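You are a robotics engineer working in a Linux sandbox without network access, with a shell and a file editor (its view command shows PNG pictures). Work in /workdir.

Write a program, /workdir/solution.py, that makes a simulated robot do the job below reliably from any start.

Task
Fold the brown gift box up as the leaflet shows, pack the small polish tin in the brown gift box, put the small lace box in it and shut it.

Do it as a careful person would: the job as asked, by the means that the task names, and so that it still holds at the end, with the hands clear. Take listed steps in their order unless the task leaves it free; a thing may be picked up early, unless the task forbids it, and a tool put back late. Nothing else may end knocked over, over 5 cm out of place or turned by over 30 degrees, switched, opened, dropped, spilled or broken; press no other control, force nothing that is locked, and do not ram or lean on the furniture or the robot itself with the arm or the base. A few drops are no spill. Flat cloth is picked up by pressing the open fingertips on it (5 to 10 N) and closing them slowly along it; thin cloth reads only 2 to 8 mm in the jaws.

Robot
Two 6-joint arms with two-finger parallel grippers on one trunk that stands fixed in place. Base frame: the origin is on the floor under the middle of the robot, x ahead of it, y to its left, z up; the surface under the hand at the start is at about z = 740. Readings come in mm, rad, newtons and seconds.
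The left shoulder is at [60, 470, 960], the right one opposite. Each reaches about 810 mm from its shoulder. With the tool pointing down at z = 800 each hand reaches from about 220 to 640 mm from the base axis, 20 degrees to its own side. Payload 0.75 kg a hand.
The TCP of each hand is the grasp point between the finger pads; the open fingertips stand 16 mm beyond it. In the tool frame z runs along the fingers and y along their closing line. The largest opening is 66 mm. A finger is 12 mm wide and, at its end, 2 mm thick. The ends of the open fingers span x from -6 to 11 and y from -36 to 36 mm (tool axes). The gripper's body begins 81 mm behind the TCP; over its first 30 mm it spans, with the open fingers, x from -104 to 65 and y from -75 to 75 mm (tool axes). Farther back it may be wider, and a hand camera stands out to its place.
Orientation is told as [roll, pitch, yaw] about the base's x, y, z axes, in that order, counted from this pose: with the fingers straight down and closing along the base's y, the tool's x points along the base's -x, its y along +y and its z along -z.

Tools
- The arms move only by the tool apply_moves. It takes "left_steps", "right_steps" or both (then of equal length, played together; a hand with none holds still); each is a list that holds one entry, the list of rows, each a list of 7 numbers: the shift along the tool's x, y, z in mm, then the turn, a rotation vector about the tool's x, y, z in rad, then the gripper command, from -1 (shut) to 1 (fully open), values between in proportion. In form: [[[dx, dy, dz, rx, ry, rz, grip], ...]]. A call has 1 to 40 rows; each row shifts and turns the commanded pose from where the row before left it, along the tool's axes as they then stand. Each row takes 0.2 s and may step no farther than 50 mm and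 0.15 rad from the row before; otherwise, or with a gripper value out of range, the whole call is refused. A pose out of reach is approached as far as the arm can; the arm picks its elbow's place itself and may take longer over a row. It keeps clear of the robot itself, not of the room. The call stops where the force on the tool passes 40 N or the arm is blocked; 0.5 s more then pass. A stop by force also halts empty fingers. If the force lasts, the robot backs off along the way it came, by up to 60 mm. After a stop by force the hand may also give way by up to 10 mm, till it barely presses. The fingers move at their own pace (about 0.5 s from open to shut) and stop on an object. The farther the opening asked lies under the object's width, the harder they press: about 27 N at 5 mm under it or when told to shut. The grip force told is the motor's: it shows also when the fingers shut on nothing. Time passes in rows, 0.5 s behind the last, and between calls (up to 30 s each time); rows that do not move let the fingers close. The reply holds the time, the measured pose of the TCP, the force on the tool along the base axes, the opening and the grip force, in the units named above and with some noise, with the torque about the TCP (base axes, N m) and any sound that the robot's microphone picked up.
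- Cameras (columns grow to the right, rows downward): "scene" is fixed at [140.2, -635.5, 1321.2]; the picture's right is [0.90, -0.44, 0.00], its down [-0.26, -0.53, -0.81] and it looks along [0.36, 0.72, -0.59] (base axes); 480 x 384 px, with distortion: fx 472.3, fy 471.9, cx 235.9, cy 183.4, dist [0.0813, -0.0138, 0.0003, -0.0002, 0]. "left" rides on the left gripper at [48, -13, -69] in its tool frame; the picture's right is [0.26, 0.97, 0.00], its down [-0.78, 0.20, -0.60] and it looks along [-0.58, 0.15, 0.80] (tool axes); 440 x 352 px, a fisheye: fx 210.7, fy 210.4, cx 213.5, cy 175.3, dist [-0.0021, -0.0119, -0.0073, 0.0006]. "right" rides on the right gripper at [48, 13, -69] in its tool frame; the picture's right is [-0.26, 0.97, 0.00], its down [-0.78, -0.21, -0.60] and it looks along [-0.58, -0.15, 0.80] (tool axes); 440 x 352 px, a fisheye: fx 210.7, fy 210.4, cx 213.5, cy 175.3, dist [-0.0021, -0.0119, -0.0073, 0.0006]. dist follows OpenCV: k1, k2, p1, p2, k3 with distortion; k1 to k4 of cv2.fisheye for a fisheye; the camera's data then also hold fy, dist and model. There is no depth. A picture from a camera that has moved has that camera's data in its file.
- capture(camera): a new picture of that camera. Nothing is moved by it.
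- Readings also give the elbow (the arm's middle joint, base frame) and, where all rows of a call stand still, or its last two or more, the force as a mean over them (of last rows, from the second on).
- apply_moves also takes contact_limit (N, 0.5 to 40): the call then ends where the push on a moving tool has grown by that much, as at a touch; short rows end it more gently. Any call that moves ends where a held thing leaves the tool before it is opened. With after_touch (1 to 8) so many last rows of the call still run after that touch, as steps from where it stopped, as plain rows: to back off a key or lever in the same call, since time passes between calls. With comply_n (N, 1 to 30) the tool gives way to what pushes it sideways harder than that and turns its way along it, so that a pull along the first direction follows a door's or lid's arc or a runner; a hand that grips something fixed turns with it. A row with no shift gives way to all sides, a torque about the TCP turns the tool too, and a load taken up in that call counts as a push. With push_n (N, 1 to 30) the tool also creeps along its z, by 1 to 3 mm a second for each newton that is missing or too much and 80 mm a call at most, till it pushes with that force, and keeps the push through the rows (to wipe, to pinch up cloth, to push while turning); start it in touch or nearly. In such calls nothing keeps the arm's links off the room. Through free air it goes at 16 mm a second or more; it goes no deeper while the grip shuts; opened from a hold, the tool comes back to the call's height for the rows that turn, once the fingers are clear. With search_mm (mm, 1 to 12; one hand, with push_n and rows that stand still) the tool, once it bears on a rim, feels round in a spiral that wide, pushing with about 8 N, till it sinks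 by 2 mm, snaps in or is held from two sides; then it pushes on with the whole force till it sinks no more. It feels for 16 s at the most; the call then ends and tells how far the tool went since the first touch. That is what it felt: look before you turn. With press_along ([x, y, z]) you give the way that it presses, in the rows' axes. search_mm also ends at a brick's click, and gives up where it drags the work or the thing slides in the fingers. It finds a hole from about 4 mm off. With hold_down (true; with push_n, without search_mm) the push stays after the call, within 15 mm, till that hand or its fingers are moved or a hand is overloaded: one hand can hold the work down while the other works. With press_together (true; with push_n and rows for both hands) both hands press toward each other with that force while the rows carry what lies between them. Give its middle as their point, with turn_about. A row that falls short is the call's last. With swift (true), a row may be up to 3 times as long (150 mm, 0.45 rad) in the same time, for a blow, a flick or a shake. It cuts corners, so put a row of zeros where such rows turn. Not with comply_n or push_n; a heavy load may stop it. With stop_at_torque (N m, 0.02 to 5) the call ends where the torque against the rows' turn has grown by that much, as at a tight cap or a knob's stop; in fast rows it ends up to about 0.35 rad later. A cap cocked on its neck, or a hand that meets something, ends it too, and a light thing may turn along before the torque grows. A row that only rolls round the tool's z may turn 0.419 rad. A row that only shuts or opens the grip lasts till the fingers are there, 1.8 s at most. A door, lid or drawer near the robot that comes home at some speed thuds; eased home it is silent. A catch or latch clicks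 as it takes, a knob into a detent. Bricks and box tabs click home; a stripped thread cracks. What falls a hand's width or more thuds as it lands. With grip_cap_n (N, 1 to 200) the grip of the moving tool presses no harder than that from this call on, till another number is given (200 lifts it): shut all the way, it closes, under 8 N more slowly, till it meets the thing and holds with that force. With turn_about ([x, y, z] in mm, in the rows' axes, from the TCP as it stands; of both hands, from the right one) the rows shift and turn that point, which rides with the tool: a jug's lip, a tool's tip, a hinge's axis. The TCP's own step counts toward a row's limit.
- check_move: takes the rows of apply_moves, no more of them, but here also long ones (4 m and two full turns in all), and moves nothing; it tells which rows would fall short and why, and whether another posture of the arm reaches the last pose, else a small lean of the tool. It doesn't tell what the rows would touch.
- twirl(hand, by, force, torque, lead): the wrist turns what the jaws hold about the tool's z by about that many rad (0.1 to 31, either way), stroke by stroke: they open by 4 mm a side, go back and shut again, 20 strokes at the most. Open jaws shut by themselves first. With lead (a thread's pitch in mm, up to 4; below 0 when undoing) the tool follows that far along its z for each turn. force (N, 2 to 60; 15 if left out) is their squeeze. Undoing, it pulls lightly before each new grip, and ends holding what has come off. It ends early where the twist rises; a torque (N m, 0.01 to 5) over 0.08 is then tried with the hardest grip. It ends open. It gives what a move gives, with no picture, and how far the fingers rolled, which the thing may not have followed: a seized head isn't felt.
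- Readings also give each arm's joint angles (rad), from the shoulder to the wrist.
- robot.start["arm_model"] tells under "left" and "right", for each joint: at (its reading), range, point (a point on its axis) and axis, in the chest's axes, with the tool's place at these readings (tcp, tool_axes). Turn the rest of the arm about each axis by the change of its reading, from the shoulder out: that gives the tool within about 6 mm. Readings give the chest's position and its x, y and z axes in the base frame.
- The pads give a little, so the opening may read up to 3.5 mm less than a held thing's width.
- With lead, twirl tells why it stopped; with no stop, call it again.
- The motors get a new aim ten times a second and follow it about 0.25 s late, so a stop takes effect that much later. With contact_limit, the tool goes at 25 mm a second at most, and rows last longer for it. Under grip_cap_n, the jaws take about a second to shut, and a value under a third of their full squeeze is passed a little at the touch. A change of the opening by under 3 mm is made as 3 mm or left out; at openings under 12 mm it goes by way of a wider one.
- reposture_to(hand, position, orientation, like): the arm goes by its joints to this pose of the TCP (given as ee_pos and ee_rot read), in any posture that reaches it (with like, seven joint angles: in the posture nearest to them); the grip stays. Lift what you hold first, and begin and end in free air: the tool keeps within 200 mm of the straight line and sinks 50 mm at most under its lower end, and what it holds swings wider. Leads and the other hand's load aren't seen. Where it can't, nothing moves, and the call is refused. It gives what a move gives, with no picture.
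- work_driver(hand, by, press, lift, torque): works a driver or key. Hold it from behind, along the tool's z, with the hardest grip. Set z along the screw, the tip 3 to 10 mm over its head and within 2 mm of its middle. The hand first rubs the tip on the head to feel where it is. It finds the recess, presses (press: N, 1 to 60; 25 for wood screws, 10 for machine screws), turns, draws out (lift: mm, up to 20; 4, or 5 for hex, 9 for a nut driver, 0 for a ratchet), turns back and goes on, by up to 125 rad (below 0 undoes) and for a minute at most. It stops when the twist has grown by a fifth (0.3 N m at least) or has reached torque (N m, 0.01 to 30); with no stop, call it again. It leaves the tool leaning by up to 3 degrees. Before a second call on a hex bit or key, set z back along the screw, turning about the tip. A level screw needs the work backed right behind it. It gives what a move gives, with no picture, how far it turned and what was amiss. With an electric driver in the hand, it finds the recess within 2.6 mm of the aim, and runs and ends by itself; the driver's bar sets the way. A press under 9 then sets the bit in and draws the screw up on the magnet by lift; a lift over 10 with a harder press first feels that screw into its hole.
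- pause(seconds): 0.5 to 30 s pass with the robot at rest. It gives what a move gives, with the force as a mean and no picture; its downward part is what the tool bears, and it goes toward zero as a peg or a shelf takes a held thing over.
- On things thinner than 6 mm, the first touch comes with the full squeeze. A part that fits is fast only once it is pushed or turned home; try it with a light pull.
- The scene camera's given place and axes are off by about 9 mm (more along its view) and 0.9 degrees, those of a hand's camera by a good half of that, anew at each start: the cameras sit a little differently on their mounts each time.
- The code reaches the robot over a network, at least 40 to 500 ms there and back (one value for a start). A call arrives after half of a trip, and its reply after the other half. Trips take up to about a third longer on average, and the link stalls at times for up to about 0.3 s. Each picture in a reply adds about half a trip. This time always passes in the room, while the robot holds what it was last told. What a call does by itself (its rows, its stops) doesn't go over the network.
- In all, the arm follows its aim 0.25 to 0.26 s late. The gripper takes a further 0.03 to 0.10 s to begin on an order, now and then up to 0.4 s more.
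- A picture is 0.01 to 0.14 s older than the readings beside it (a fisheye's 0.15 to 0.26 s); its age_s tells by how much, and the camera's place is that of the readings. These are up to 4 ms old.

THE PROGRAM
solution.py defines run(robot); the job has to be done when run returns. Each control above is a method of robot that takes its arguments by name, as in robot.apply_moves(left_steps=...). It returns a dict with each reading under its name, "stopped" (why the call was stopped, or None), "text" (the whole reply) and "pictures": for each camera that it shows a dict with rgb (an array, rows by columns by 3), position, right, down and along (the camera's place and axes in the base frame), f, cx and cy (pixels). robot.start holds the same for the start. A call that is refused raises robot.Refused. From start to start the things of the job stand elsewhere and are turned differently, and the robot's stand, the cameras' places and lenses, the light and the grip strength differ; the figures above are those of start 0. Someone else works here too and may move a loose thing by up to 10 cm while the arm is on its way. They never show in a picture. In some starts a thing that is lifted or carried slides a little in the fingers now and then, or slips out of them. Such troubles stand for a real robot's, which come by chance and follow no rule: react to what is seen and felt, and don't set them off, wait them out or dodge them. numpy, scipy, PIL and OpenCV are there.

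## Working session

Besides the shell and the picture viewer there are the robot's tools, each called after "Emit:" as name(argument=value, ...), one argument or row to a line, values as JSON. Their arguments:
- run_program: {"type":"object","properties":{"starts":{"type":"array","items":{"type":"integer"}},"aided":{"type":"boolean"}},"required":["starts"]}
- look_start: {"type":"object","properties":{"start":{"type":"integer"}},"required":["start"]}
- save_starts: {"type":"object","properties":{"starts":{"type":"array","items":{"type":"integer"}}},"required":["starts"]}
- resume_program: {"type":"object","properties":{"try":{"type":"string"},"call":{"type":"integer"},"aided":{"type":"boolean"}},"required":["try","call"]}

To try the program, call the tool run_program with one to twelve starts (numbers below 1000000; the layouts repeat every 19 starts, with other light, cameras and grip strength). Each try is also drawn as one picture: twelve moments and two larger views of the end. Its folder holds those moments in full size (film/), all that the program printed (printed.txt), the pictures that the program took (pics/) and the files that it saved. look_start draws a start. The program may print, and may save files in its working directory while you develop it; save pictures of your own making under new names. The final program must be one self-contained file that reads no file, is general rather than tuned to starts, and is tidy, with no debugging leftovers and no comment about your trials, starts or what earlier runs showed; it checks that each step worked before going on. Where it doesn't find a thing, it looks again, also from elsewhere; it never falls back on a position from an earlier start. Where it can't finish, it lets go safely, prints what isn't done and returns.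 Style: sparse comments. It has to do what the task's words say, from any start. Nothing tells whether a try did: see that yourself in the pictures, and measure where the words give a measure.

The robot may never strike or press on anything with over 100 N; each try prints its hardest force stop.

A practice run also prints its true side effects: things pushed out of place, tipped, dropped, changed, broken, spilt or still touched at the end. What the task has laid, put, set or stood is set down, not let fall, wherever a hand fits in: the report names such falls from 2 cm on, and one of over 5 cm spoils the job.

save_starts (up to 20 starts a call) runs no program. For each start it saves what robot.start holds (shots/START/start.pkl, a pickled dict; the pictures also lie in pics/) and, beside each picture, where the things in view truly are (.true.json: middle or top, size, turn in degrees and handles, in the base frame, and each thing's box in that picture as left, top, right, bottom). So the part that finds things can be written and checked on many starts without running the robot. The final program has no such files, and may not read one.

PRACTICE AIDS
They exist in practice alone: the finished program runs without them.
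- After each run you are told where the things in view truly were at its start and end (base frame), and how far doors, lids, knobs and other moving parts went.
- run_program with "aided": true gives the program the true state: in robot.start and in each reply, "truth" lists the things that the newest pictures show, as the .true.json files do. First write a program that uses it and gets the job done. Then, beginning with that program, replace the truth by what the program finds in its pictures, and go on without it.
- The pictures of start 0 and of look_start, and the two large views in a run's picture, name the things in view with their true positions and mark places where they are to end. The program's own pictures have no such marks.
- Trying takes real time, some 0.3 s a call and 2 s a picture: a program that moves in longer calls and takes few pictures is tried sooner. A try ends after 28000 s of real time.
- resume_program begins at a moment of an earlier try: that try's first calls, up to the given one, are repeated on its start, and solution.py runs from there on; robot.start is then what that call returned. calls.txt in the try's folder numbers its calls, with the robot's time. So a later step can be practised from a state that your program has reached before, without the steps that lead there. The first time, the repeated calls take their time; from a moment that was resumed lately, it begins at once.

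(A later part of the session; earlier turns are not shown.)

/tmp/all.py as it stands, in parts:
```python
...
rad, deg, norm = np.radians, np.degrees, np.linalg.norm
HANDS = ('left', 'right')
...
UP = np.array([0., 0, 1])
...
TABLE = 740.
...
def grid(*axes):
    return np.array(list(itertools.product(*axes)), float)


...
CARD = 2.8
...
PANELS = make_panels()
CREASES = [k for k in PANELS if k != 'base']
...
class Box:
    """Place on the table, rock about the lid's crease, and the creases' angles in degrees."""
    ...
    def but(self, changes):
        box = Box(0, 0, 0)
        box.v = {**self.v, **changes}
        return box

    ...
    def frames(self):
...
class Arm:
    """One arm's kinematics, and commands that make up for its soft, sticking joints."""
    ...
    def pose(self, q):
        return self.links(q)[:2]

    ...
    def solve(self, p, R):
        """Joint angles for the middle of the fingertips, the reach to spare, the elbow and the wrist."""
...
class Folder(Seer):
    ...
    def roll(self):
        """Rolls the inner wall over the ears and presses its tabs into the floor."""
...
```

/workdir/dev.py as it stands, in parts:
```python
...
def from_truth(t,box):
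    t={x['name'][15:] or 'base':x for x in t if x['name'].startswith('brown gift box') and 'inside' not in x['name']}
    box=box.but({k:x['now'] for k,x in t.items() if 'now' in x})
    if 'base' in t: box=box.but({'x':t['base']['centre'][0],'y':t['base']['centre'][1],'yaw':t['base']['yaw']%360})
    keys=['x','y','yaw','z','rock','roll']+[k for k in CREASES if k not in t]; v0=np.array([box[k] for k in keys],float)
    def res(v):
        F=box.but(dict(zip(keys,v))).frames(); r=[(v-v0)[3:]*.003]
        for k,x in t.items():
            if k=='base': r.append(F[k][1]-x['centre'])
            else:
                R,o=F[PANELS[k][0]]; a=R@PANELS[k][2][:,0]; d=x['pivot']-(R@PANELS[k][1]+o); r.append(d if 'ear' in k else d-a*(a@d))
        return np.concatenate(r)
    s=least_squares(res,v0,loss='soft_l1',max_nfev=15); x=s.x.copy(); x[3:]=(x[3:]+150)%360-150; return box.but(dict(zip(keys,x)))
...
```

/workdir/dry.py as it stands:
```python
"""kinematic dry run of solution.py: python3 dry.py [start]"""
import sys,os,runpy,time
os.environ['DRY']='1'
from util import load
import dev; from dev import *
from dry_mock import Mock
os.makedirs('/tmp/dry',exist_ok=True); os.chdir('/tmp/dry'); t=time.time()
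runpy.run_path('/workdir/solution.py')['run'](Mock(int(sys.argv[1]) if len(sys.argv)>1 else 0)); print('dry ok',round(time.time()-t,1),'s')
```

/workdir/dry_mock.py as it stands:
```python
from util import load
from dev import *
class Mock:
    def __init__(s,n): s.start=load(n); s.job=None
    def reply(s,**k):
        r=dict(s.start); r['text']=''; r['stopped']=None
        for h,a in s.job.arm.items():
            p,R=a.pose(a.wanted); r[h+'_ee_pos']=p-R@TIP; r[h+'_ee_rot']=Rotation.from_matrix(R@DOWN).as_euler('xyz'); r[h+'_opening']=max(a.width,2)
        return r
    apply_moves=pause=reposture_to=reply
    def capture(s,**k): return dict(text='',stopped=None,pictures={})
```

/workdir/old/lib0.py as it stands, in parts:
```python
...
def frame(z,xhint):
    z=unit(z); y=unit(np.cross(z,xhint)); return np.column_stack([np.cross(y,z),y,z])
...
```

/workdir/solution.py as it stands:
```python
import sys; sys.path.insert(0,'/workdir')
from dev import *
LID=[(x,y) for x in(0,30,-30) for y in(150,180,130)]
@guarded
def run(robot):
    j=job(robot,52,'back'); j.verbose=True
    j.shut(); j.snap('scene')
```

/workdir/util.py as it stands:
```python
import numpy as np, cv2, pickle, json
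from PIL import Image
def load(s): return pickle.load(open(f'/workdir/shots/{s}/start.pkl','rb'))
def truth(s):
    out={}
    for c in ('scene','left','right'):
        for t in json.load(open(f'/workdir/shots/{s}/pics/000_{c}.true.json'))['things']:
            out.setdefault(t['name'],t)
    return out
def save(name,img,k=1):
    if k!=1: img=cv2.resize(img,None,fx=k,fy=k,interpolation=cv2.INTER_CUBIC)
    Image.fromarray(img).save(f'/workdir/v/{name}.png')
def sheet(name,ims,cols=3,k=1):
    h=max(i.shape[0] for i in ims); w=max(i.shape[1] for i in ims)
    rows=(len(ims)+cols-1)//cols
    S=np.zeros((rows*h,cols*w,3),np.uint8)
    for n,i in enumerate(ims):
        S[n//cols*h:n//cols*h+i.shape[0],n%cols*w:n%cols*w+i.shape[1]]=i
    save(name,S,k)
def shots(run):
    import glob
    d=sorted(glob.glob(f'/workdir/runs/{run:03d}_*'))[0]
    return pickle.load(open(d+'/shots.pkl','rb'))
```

View /workdir/v/a.png

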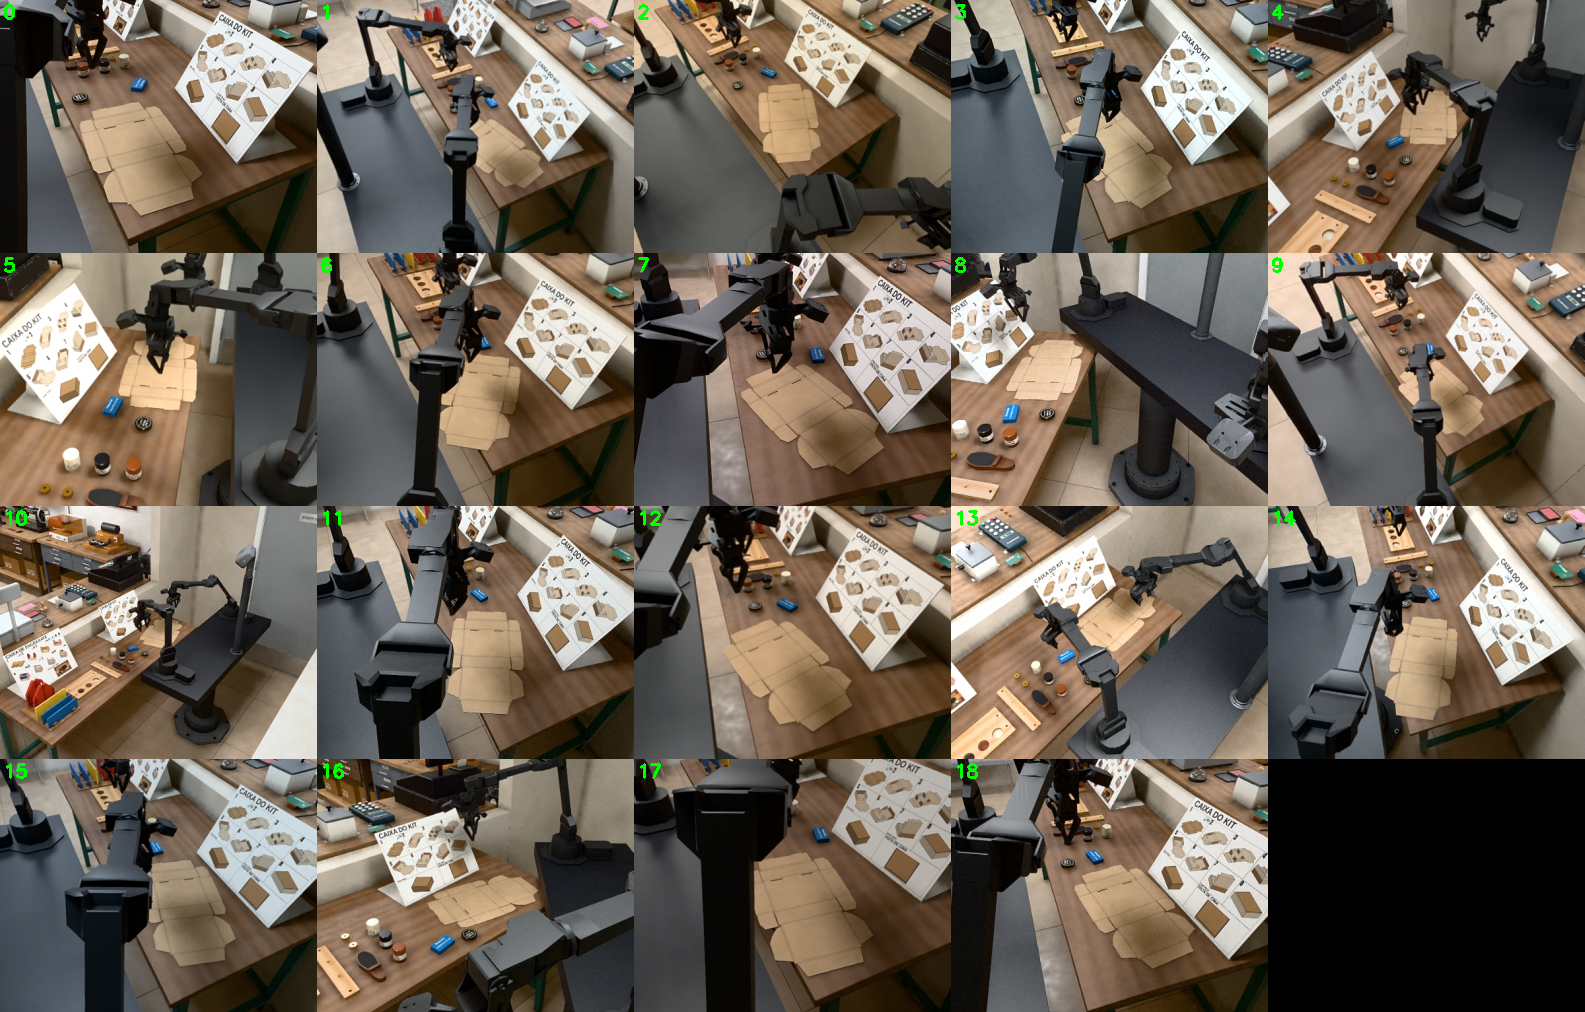

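View /workdir/v/b.png

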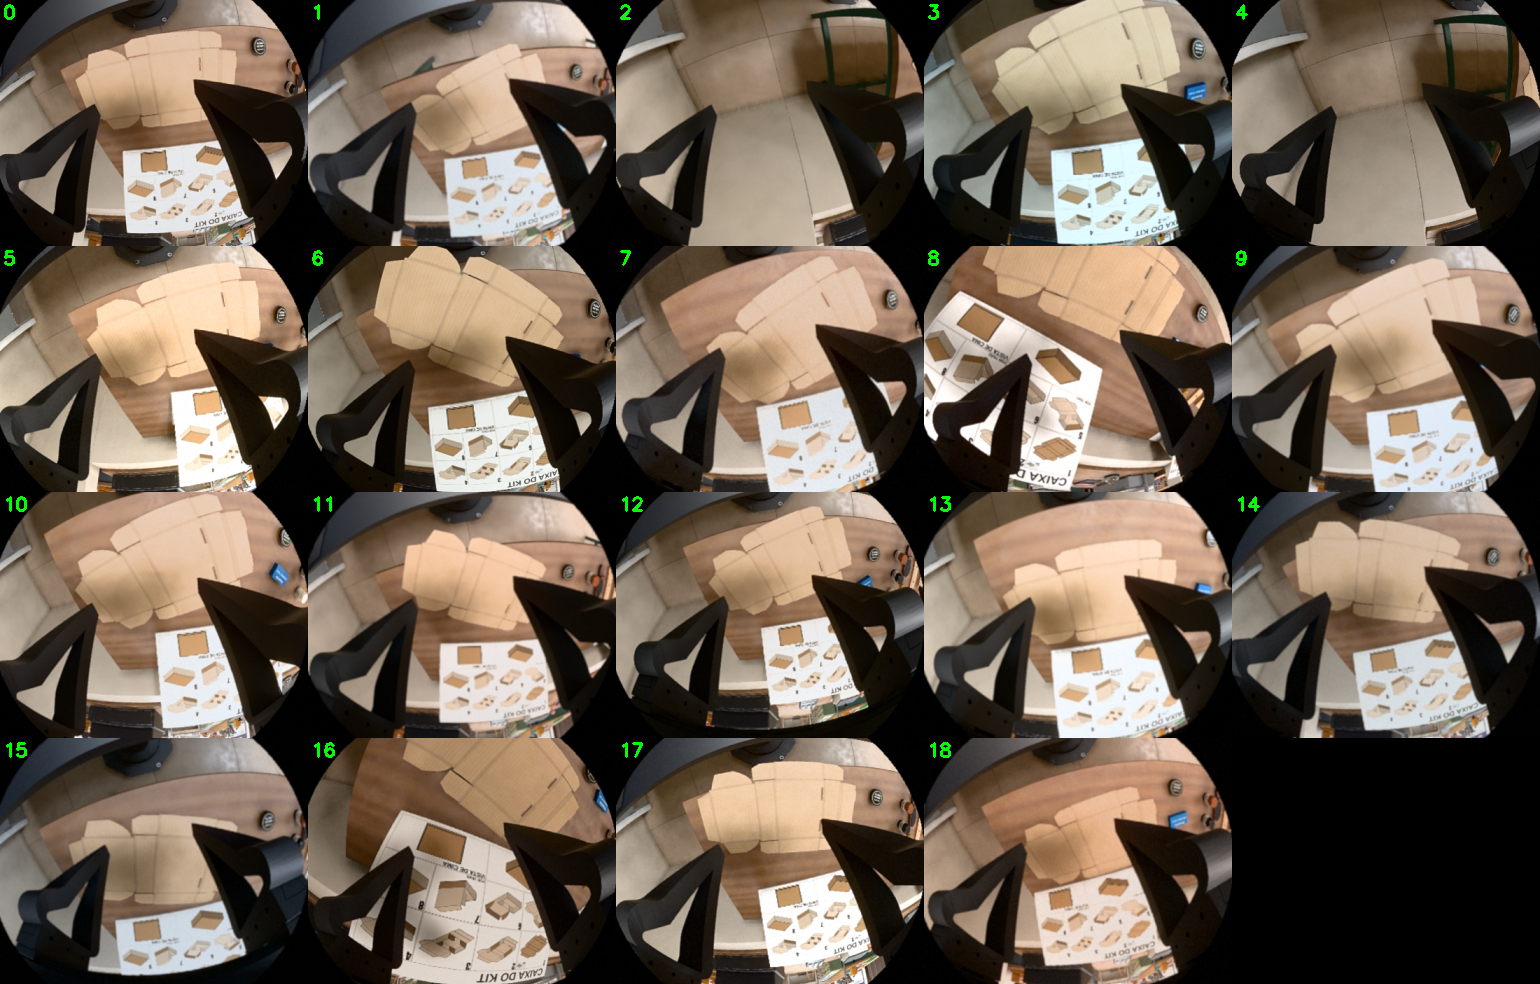

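```bash
cd /workdir && cat > src/d_see.py <<'E'


def edge_samples(step=5.):
    """Points along each panel's outline: panel, place, direction, and the crease they lie on, if any."""
    rows = []
    for k, (name, (_, at, axes, line)) in enumerate(PANELS.items()):
        for a, b in zip(line, np.roll(line, -1, 0)):
            length = norm(b - a)
            if length < 9:
                continue
            along = (b - a) / length
            out = np.cross(along, UP) * np.sign(np.cross(along, UP) @ (a - line.mean(0)))
            hinges = [i for i, (child, (parent, at, axes, _)) in enumerate(PANELS.items()) if parent and name in (child, parent)
                      and max(abs((a - at) @ axes[:, 1]), abs((b - at) @ axes[:, 1])) < .5]
            for t in np.linspace(3, length - 3, max(2, int(length / step))):
                rows.append((k, a + along * t, along, out, hinges[0] if hinges else 0))
    return [np.array(column) for column in zip(*rows)]


OWNER, SPOT, ALONG, OUTWARD, HINGE = edge_samples()
FACES = [(line[:, :2], np.cross(np.roll(line, -1, 0) - line, UP)[:, :2]) for *_, line in PANELS.values()]
FACES = [(n, (n * a).sum(1)) for a, n in ((a, n / norm(n, axis=1)[:, None] * np.sign((n * (a - a.mean(0))).sum(1))[:, None]) for a, n in FACES)]


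def stacked(box):
    return [np.array(column) for column in zip(*box.frames().values())]


def seen_edges(box, eye):
    """The panels' edges that show from this place: panel, point and direction in the flat blank's frame."""
    Rs, ts = stacked(box)
    eyes = np.einsum('kji,kj->ki', Rs, eye - ts)
    side = np.sign(eyes[OWNER, 2])
    bend = np.tan(rad(np.clip([0] + [box[k] for k in CREASES], -100, 100)) / 2)[HINGE]
    face = SPOT + CARD / 2 * side[:, None] * (UP - OUTWARD * bend[:, None])
    sight = eyes[OWNER] - SPOT
    sight /= norm(sight, axis=1)[:, None]
    cut = (HINGE == 0) & ((sight * OUTWARD).sum(1) > .45)
    keep = (HINGE == 0) | (abs(bend) > .25)
    index = np.r_[np.flatnonzero(keep), np.flatnonzero(cut)]
    spots = np.r_[face[keep], (SPOT - CARD / 2 * side[:, None] * UP)[cut]]
    world = np.einsum('nij,nj->ni', Rs[OWNER[index]], spots) + ts[OWNER[index]]
    shows = world[:, 2] > TABLE + 1
    for k, (normals, limits) in enumerate(FACES):
        local = (world - ts[k]) @ Rs[k]
        ray = eyes[k] - local
        share = (np.sign(eyes[k, 2]) * CARD * .3 - local[:, 2]) / np.where(abs(ray[:, 2]) < 1e-6, 1e-6, ray[:, 2])
        hit = (local + share[:, None] * ray)[:, :2]
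        shows &= ~((share > 0) & (share < 1) & (hit @ normals.T < limits + .3).all(1) & (OWNER[index] != k))
    return OWNER[index][shows], spots[shows], ALONG[index][shows]


class View:
    """A picture and where it was taken from."""

    def __init__(self, picture, R=None, p=None):
        self.picture, self.rgb = picture, np.asarray(picture['rgb'])
        u, _, vt = np.linalg.svd(np.column_stack([picture[k] for k in ('right', 'down', 'along')]))
        self.R, self.p = (u @ vt, np.array(picture['position'], float)) if R is None else (R, p)

    def project(self, points):
        c, d = self.picture, self.picture['dist']
        x, y, z = np.moveaxis((points - self.p) @ self.R, -1, 0)
        r = np.hypot(x, y) + 1e-9
        if c['model'] == 'fisheye':
            t = np.minimum(np.arctan2(r, z), 1.5)
            scale = t * (1 + t * t * (d[0] + t * t * (d[1] + t * t * (d[2] + t * t * d[3])))) / r
        else:
            t = np.minimum(r / np.maximum(z, 1e-3), 1.4)
            scale = t * (1 + t * t * (d[0] + t * t * (d[1] + t * t * d[4]))) / r
        return np.stack([c['cx'] + c['f'] * x * scale, c['cy'] + c['fy'] * y * scale], -1)


class Seer(Mover):
    def note(self, *words):
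        pass
E
cat > vt.py <<'E'
"""vision test helpers on recorded shots of start 0"""
import os; os.environ['DRY']='1'
from dev import *
from util import load,save,sheet,shots
st=load(0); OFF={'left':rad([.7,0,.4,-2,-1.3,3]),'right':rad([-.1,.3,-.4,.1,0,-.2])}; CAM={'left':[-7.8,3.7,2.7],'right':[-4.6,2.1,.7]}
ARM={h:Arm(st,h) for h in HANDS}; MOUNT={}
for h in HANDS:
    v=View(st['pictures'][h]); p,R=ARM[h].pose(ARM[h].q); MOUNT[h]=R.T@v.R,R.T@(v.p-p)
def view0(s):
    h=s['cam']; v=View(s['pic']); Rm,pm=MOUNT[h]; R=v.R@Rm.T; q=ARM[h].solve(v.p-R@pm,R)[0]; p,R=ARM[h].pose(q+OFF[h])
    return View(s['pic'],R@Rm,p+R@(pm+CAM[h]))
def pairs(run):
    S=[s for s in shots(run) if s['cam']!='scene']; out=[]
    for a,b in zip(S,S[1:]):
        if b['n']==a['n']+1 and a['cam']!=b['cam']:
            prior=Box(0,0,0).but(a['prior']); out.append(([a,b],prior,from_truth(a['truth']+b['truth'],prior)))
    return out
def draw(v,box,k=2,col=(0,255,0),im=None):
    im=cv2.resize(v.rgb,None,fx=k,fy=k,interpolation=cv2.INTER_CUBIC) if im is None else im
    o,s,_=seen_edges(box,v.p); Rs,ts=stacked(box)
    for u in (v.project(np.einsum('nij,nj->ni',Rs[o],s)+ts[o])+.5)*k-.5: cv2.circle(im,(int(round(u[0])),int(round(u[1]))),1,col,-1)
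    return im
E
python3 - <<'E'
from vt import *
P=pairs(43)+pairs(45); print(len(P))
ims=[]
for i in (4,9,11):
    for s in P[i][0]: ims.append(draw(view0(s),P[i][2])[40:540,60:760])
sheet('a',ims,2)
for s in range(19): print(load(s)['chest position'],end=' ')
E
```

```text
14
[-0.1, 0.1, 960.2] [0.0, -0.1, 960.2] [-0.0, -0.2, 960.1] [-0.1, 0.1, 960.1] [0.1, -0.1, 960.1] [0.1, 0.1, 959.9] [-0.1, 0.1, 960.0] [0.1, -0.1, 960.1] [0.1, -0.1, 959.9] [-0.1, -0.0, 959.8] [-0.1, 0.0, 959.9] [-0.1, -0.1, 960.0] [-0.0, 0.1, 960.1] [0.1, 0.1, 960.1] [0.0, 0.1, 960.0] [-0.0, 0.1, 960.0] [0.0, 0.0, 960.0] [0.0, 0.1, 960.1] [-0.1, 0.1, 960.2] 
```

View /workdir/v/a.png

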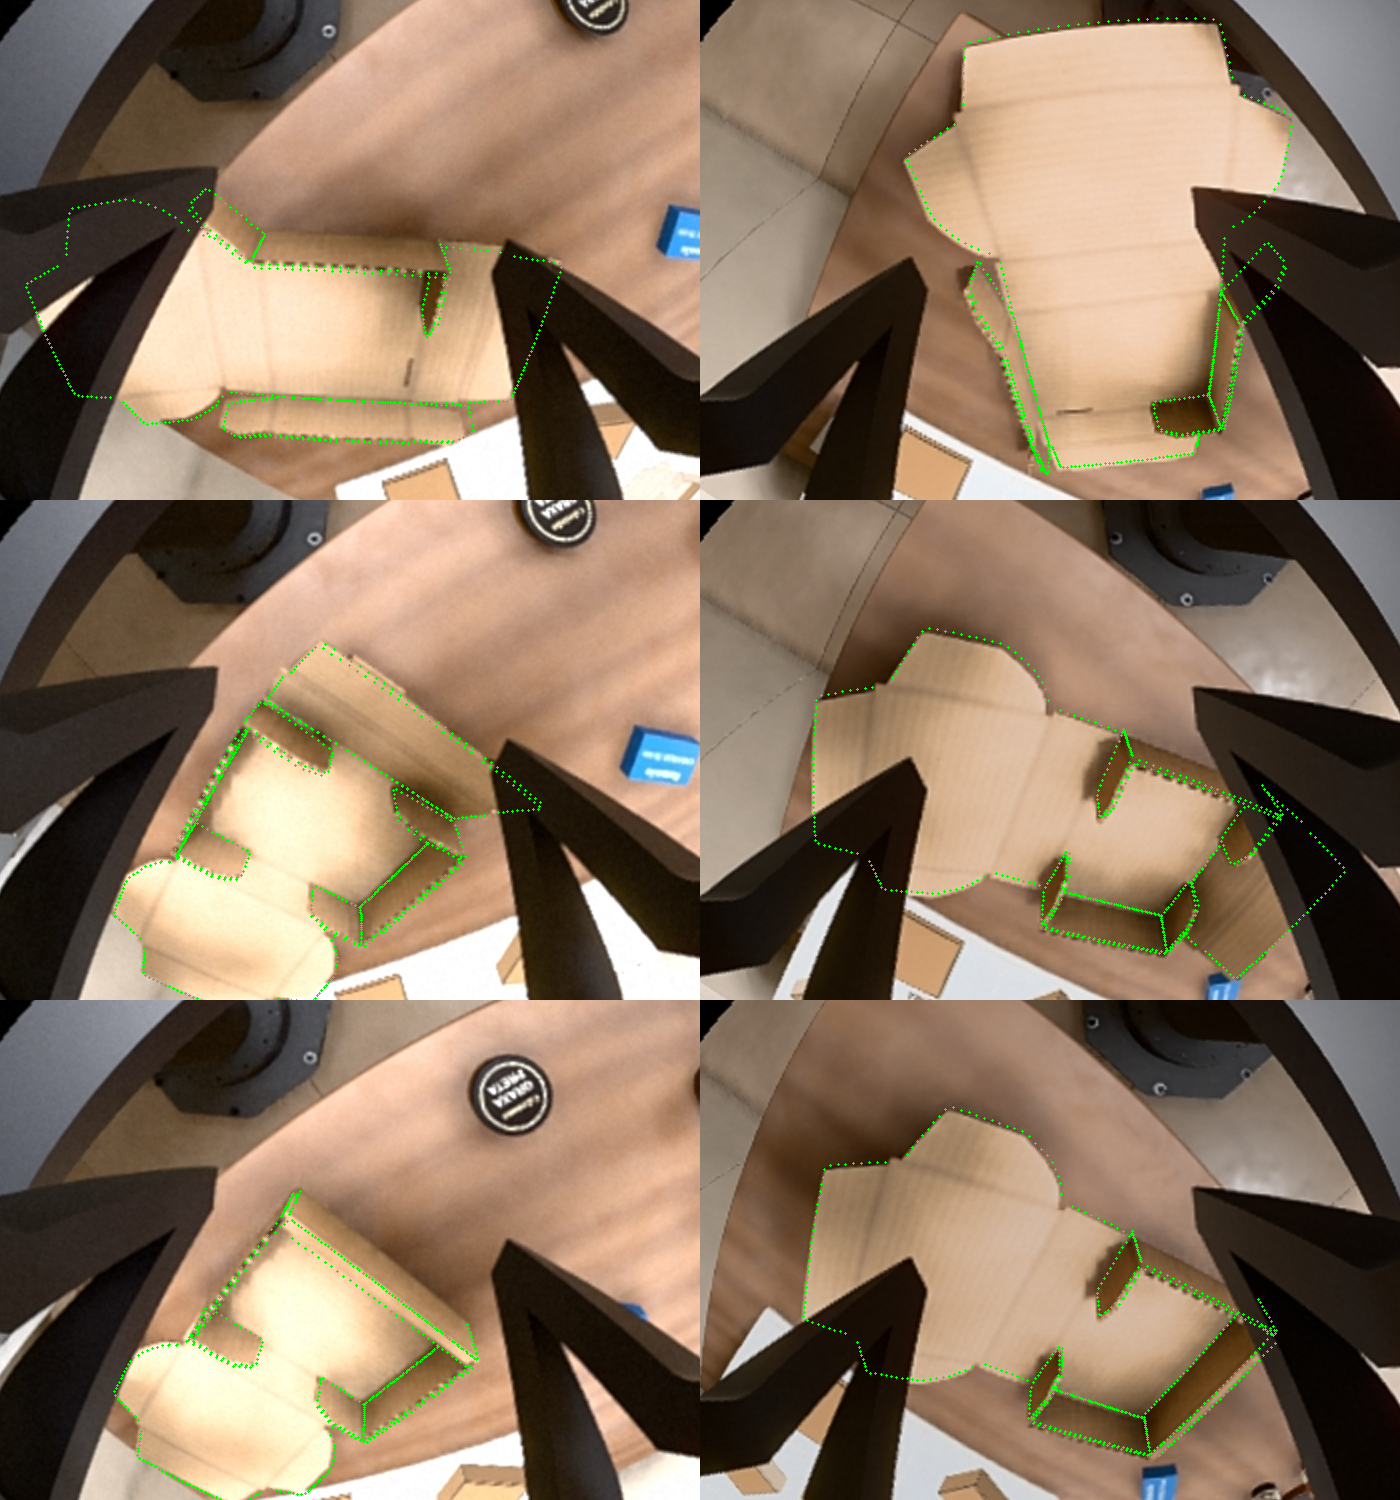

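```bash
cd /workdir && python3 - <<'E'
from vt import *
from util import truth
for s in range(19):
    S=load(s); T=truth(s); b=T['brown gift box']; box=Box(*b['centre'][:2],b['yaw'])
    row=f"{s:2d} z={b['centre'][2]} "+str({k[15:]:round(v['now'],1) for k,v in T.items() if 'now' in v and abs(v['now'])>.3 and 'gift' in k})
    for c in ('left','right'):
        v=View(S['pictures'][c])
        def med(P):
            u=v.project(P).astype(int); ok=(u[:,0]>=0)&(u[:,0]<440)&(u[:,1]>=0)&(u[:,1]<352); x=v.rgb[u[ok,1],u[ok,0]].astype(float); x=x[x.max(1)>70]
            return np.median(x,0).astype(int).tolist() if len(x)>20 else None
        row+=f" {c[0]} card{med(box.at(np.c_[grid(range(-60,60,8),range(-120,200,8)),np.zeros(600)]))} tab{med(box.at(np.c_[grid(range(-100,100,8),range(-230,-190,4)),np.zeros(250)]))}"
    print(row.replace(', ',','))
    print('     ',{k:(np.round(T[k]['centre']).astype(int).tolist(),round(T[k]['yaw'])) for k in('leaflet','small polish tin','small lace box') if k in T},round(b['yaw'])%360,np.round(b['centre'][:2]), np.round(S['left_ee_pos']),np.round(S['right_ee_pos']))
print(T['leaflet'],T['small polish tin'],T['small lace box'])
E
```

```text
 0 z=741.0 {} l card[242,200,158] tab[181,143,118] r card[220,183,149] tab[173,135,111]
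      {'small polish tin': ([316, 283, 749], -86), 'small lace box': ([538, 285, 749], -131)} 175 [395.  29.] [ 401.  367. 1024.] [ 289.  -23. 1038.]
 1 z=741.0 {} l card[196,170,138] tab[149,122,103] r card[210,177,143] tab[195,159,137]
      {'small polish tin': ([387, 274, 749], -74), 'small lace box': ([590, 243, 749], -89)} 195 [440. -14.] [ 384.  324. 1009.] [ 280.  -77. 1042.]
 2 z=741.0 {} l card[196,168,132] tab[100,83,65] r cardNone tabNone
      {'small polish tin': ([344, 313, 749], -52), 'small lace box': ([524, 301, 749], -67)} 150 [456.  42.] [378. 354. 976.] [ 388. -620.  936.]
 3 z=741.0 {} l card[226,196,155] tab[171,141,118] r card[211,196,164] tab[161,145,130]
      {'small polish tin': ([363, 293, 749], -92), 'small lace box': ([485, 304, 749], -83)} 194 [388.  60.] [ 329.  314. 1064.] [354.   9. 969.]
 4 z=741.0 {} l card[215,176,133] tab[158,122,97] r cardNone tabNone
      {'small polish tin': ([380, 321, 749], -64), 'small lace box': ([484, 240, 749], -116)} 205 [420.  23.] [ 328.  306. 1041.] [ 391. -613.  930.]
 5 z=741.0 {} l card[211,171,128] tab[145,114,91] r card[254,217,177] tab[186,144,115]
      {'small polish tin': ([440, 277, 749], -92), 'small lace box': ([554, 217, 749], -96)} 184 [435.  24.] [391. 266. 993.] [343. -87. 992.]
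 6 z=741.0 {} l card[193,158,118] tab[101,93,74] r card[212,179,138] tab[145,115,91]
      {'small polish tin': ([395, 284, 749], -99), 'small lace box': ([555, 215, 749], -98)} 143 [440.   1.] [432. 274. 981.] [350. -48. 975.]
 7 z=741.0 {} l card[244,202,166] tab[201,160,137] r card[222,188,156] tab[182,146,124]
      {'small polish tin': ([378, 273, 749], -73), 'small lace box': ([566, 232, 749], -99)} 203 [437.  40.] [384. 249. 976.] [350. -46. 964.]
 8 z=741.0 {} l cardNone tabNone r card[231,187,145] tab[178,140,118]
      {'leaflet': ([550, -515, 873], -138), 'small polish tin': ([519, 4, 749], -115), 'small lace box': ([620, -72, 749], -119)} 143 [ 418. -239.] [ 384.  638. 1061.] [ 457. -335.  976.]
 9 z=741.0 {} l card[177,148,112] tab[149,120,97] r card[186,156,122] tab[188,155,134]
      {'small polish tin': ([360, 317, 749], -43), 'small lace box': ([488, 260, 749], -112)} 191 [385.  43.] [ 364.  364. 1052.] [289.  13. 944.]
10 z=741.0 {} l card[212,172,137] tab[168,130,107] r card[215,177,140] tab[194,153,127]
      {'small polish tin': ([361, 319, 749], -104), 'small lace box': ([478, 315, 749], -120)} 194 [430.  29.] [378. 315. 968.] [352. -33. 992.]
11 z=741.0 {} l card[186,164,131] tab[135,111,92] r card[237,192,153] tab[160,121,98]
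      {'small polish tin': ([405, 280, 749], -75), 'small lace box': ([537, 282, 749], -76)} 153 [445.  28.] [ 429.  335. 1046.] [ 285.  -50. 1066.]
12 z=741.0 {} l card[217,183,142] tab[163,130,105] r card[221,183,147] tab[174,139,115]
      {'small polish tin': ([379, 316, 749], -85), 'small lace box': ([499, 287, 749], -61)} 196 [385.  47.] [367. 323. 997.] [ 288.  -38. 1075.]
13 z=741.0 {} l card[233,193,146] tab[184,142,110] r card[226,186,146] tab[209,167,139]
      {'small polish tin': ([333, 327, 749], -91), 'small lace box': ([501, 317, 749], -102)} 181 [486.  26.] [ 436.  369. 1006.] [351. -42. 978.]
14 z=741.0 {} l card[187,160,129] tab[130,102,83] r card[201,172,141] tab[165,134,112]
      {'small polish tin': ([379, 288, 749], -45), 'small lace box': ([524, 310, 749], -80)} 156 [400.  22.] [ 401.  416. 1064.] [ 289.  -18. 1010.]
15 z=741.0 {} l card[158,137,111] tab[150,122,103] r card[158,136,111] tab[151,126,111]
      {'small polish tin': ([379, 289, 749], -85), 'small lace box': ([497, 310, 749], -95)} 164 [468.  44.] [395. 408. 997.] [289.   9. 944.]
16 z=741.0 {} l cardNone tabNone r card[181,143,106] tab[141,110,90]
      {'leaflet': ([646, -382, 873], -130), 'small polish tin': ([449, 9, 749], -134), 'small lace box': ([533, 60, 749], -125)} 123 [ 446. -213.] [ 368.  663. 1044.] [ 459. -354.  972.]
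17 z=741.0 {} l card[206,176,139] tab[144,115,92] r card[240,204,165] tab[174,139,113]
      {'small polish tin': ([352, 292, 749], -102), 'small lace box': ([564, 259, 749], -104)} 172 [373.  41.] [ 370.  326. 1011.] [ 288.  -38. 1062.]
18 z=741.0 {} l card[190,153,114] tab[168,130,103] r card[208,158,115] tab[141,126,101]
      {'small polish tin': ([339, 291, 749], -99), 'small lace box': ([448, 306, 749], -81)} 188 [473.  57.] [ 429.  366. 1047.] [ 290.  -14. 1051.]Traceback (most recent call last):
  File "<stdin>", line 14, in <module>
KeyError: 'leaflet'
```

```bash
cd /workdir; ls; wc -l src/*.py dev.py dry.py dry_mock.py vt.py
```

```text
__pycache__
cam.py
dev.py
dry.py
dry_mock.py
fit4.pkl
flat.py
kin.py
old
pics
runs
scan.py
shots
show.py
solution.py
src
start0
t.py
util.py
v
vt.py
  155 src/a_geom.py
  116 src/b_arm.py
  148 src/c_move.py
   76 src/d_see.py
  480 src/e_fold.py
   95 dev.py
    8 dry.py
   11 dry_mock.py
   22 vt.py
 1111 total
```

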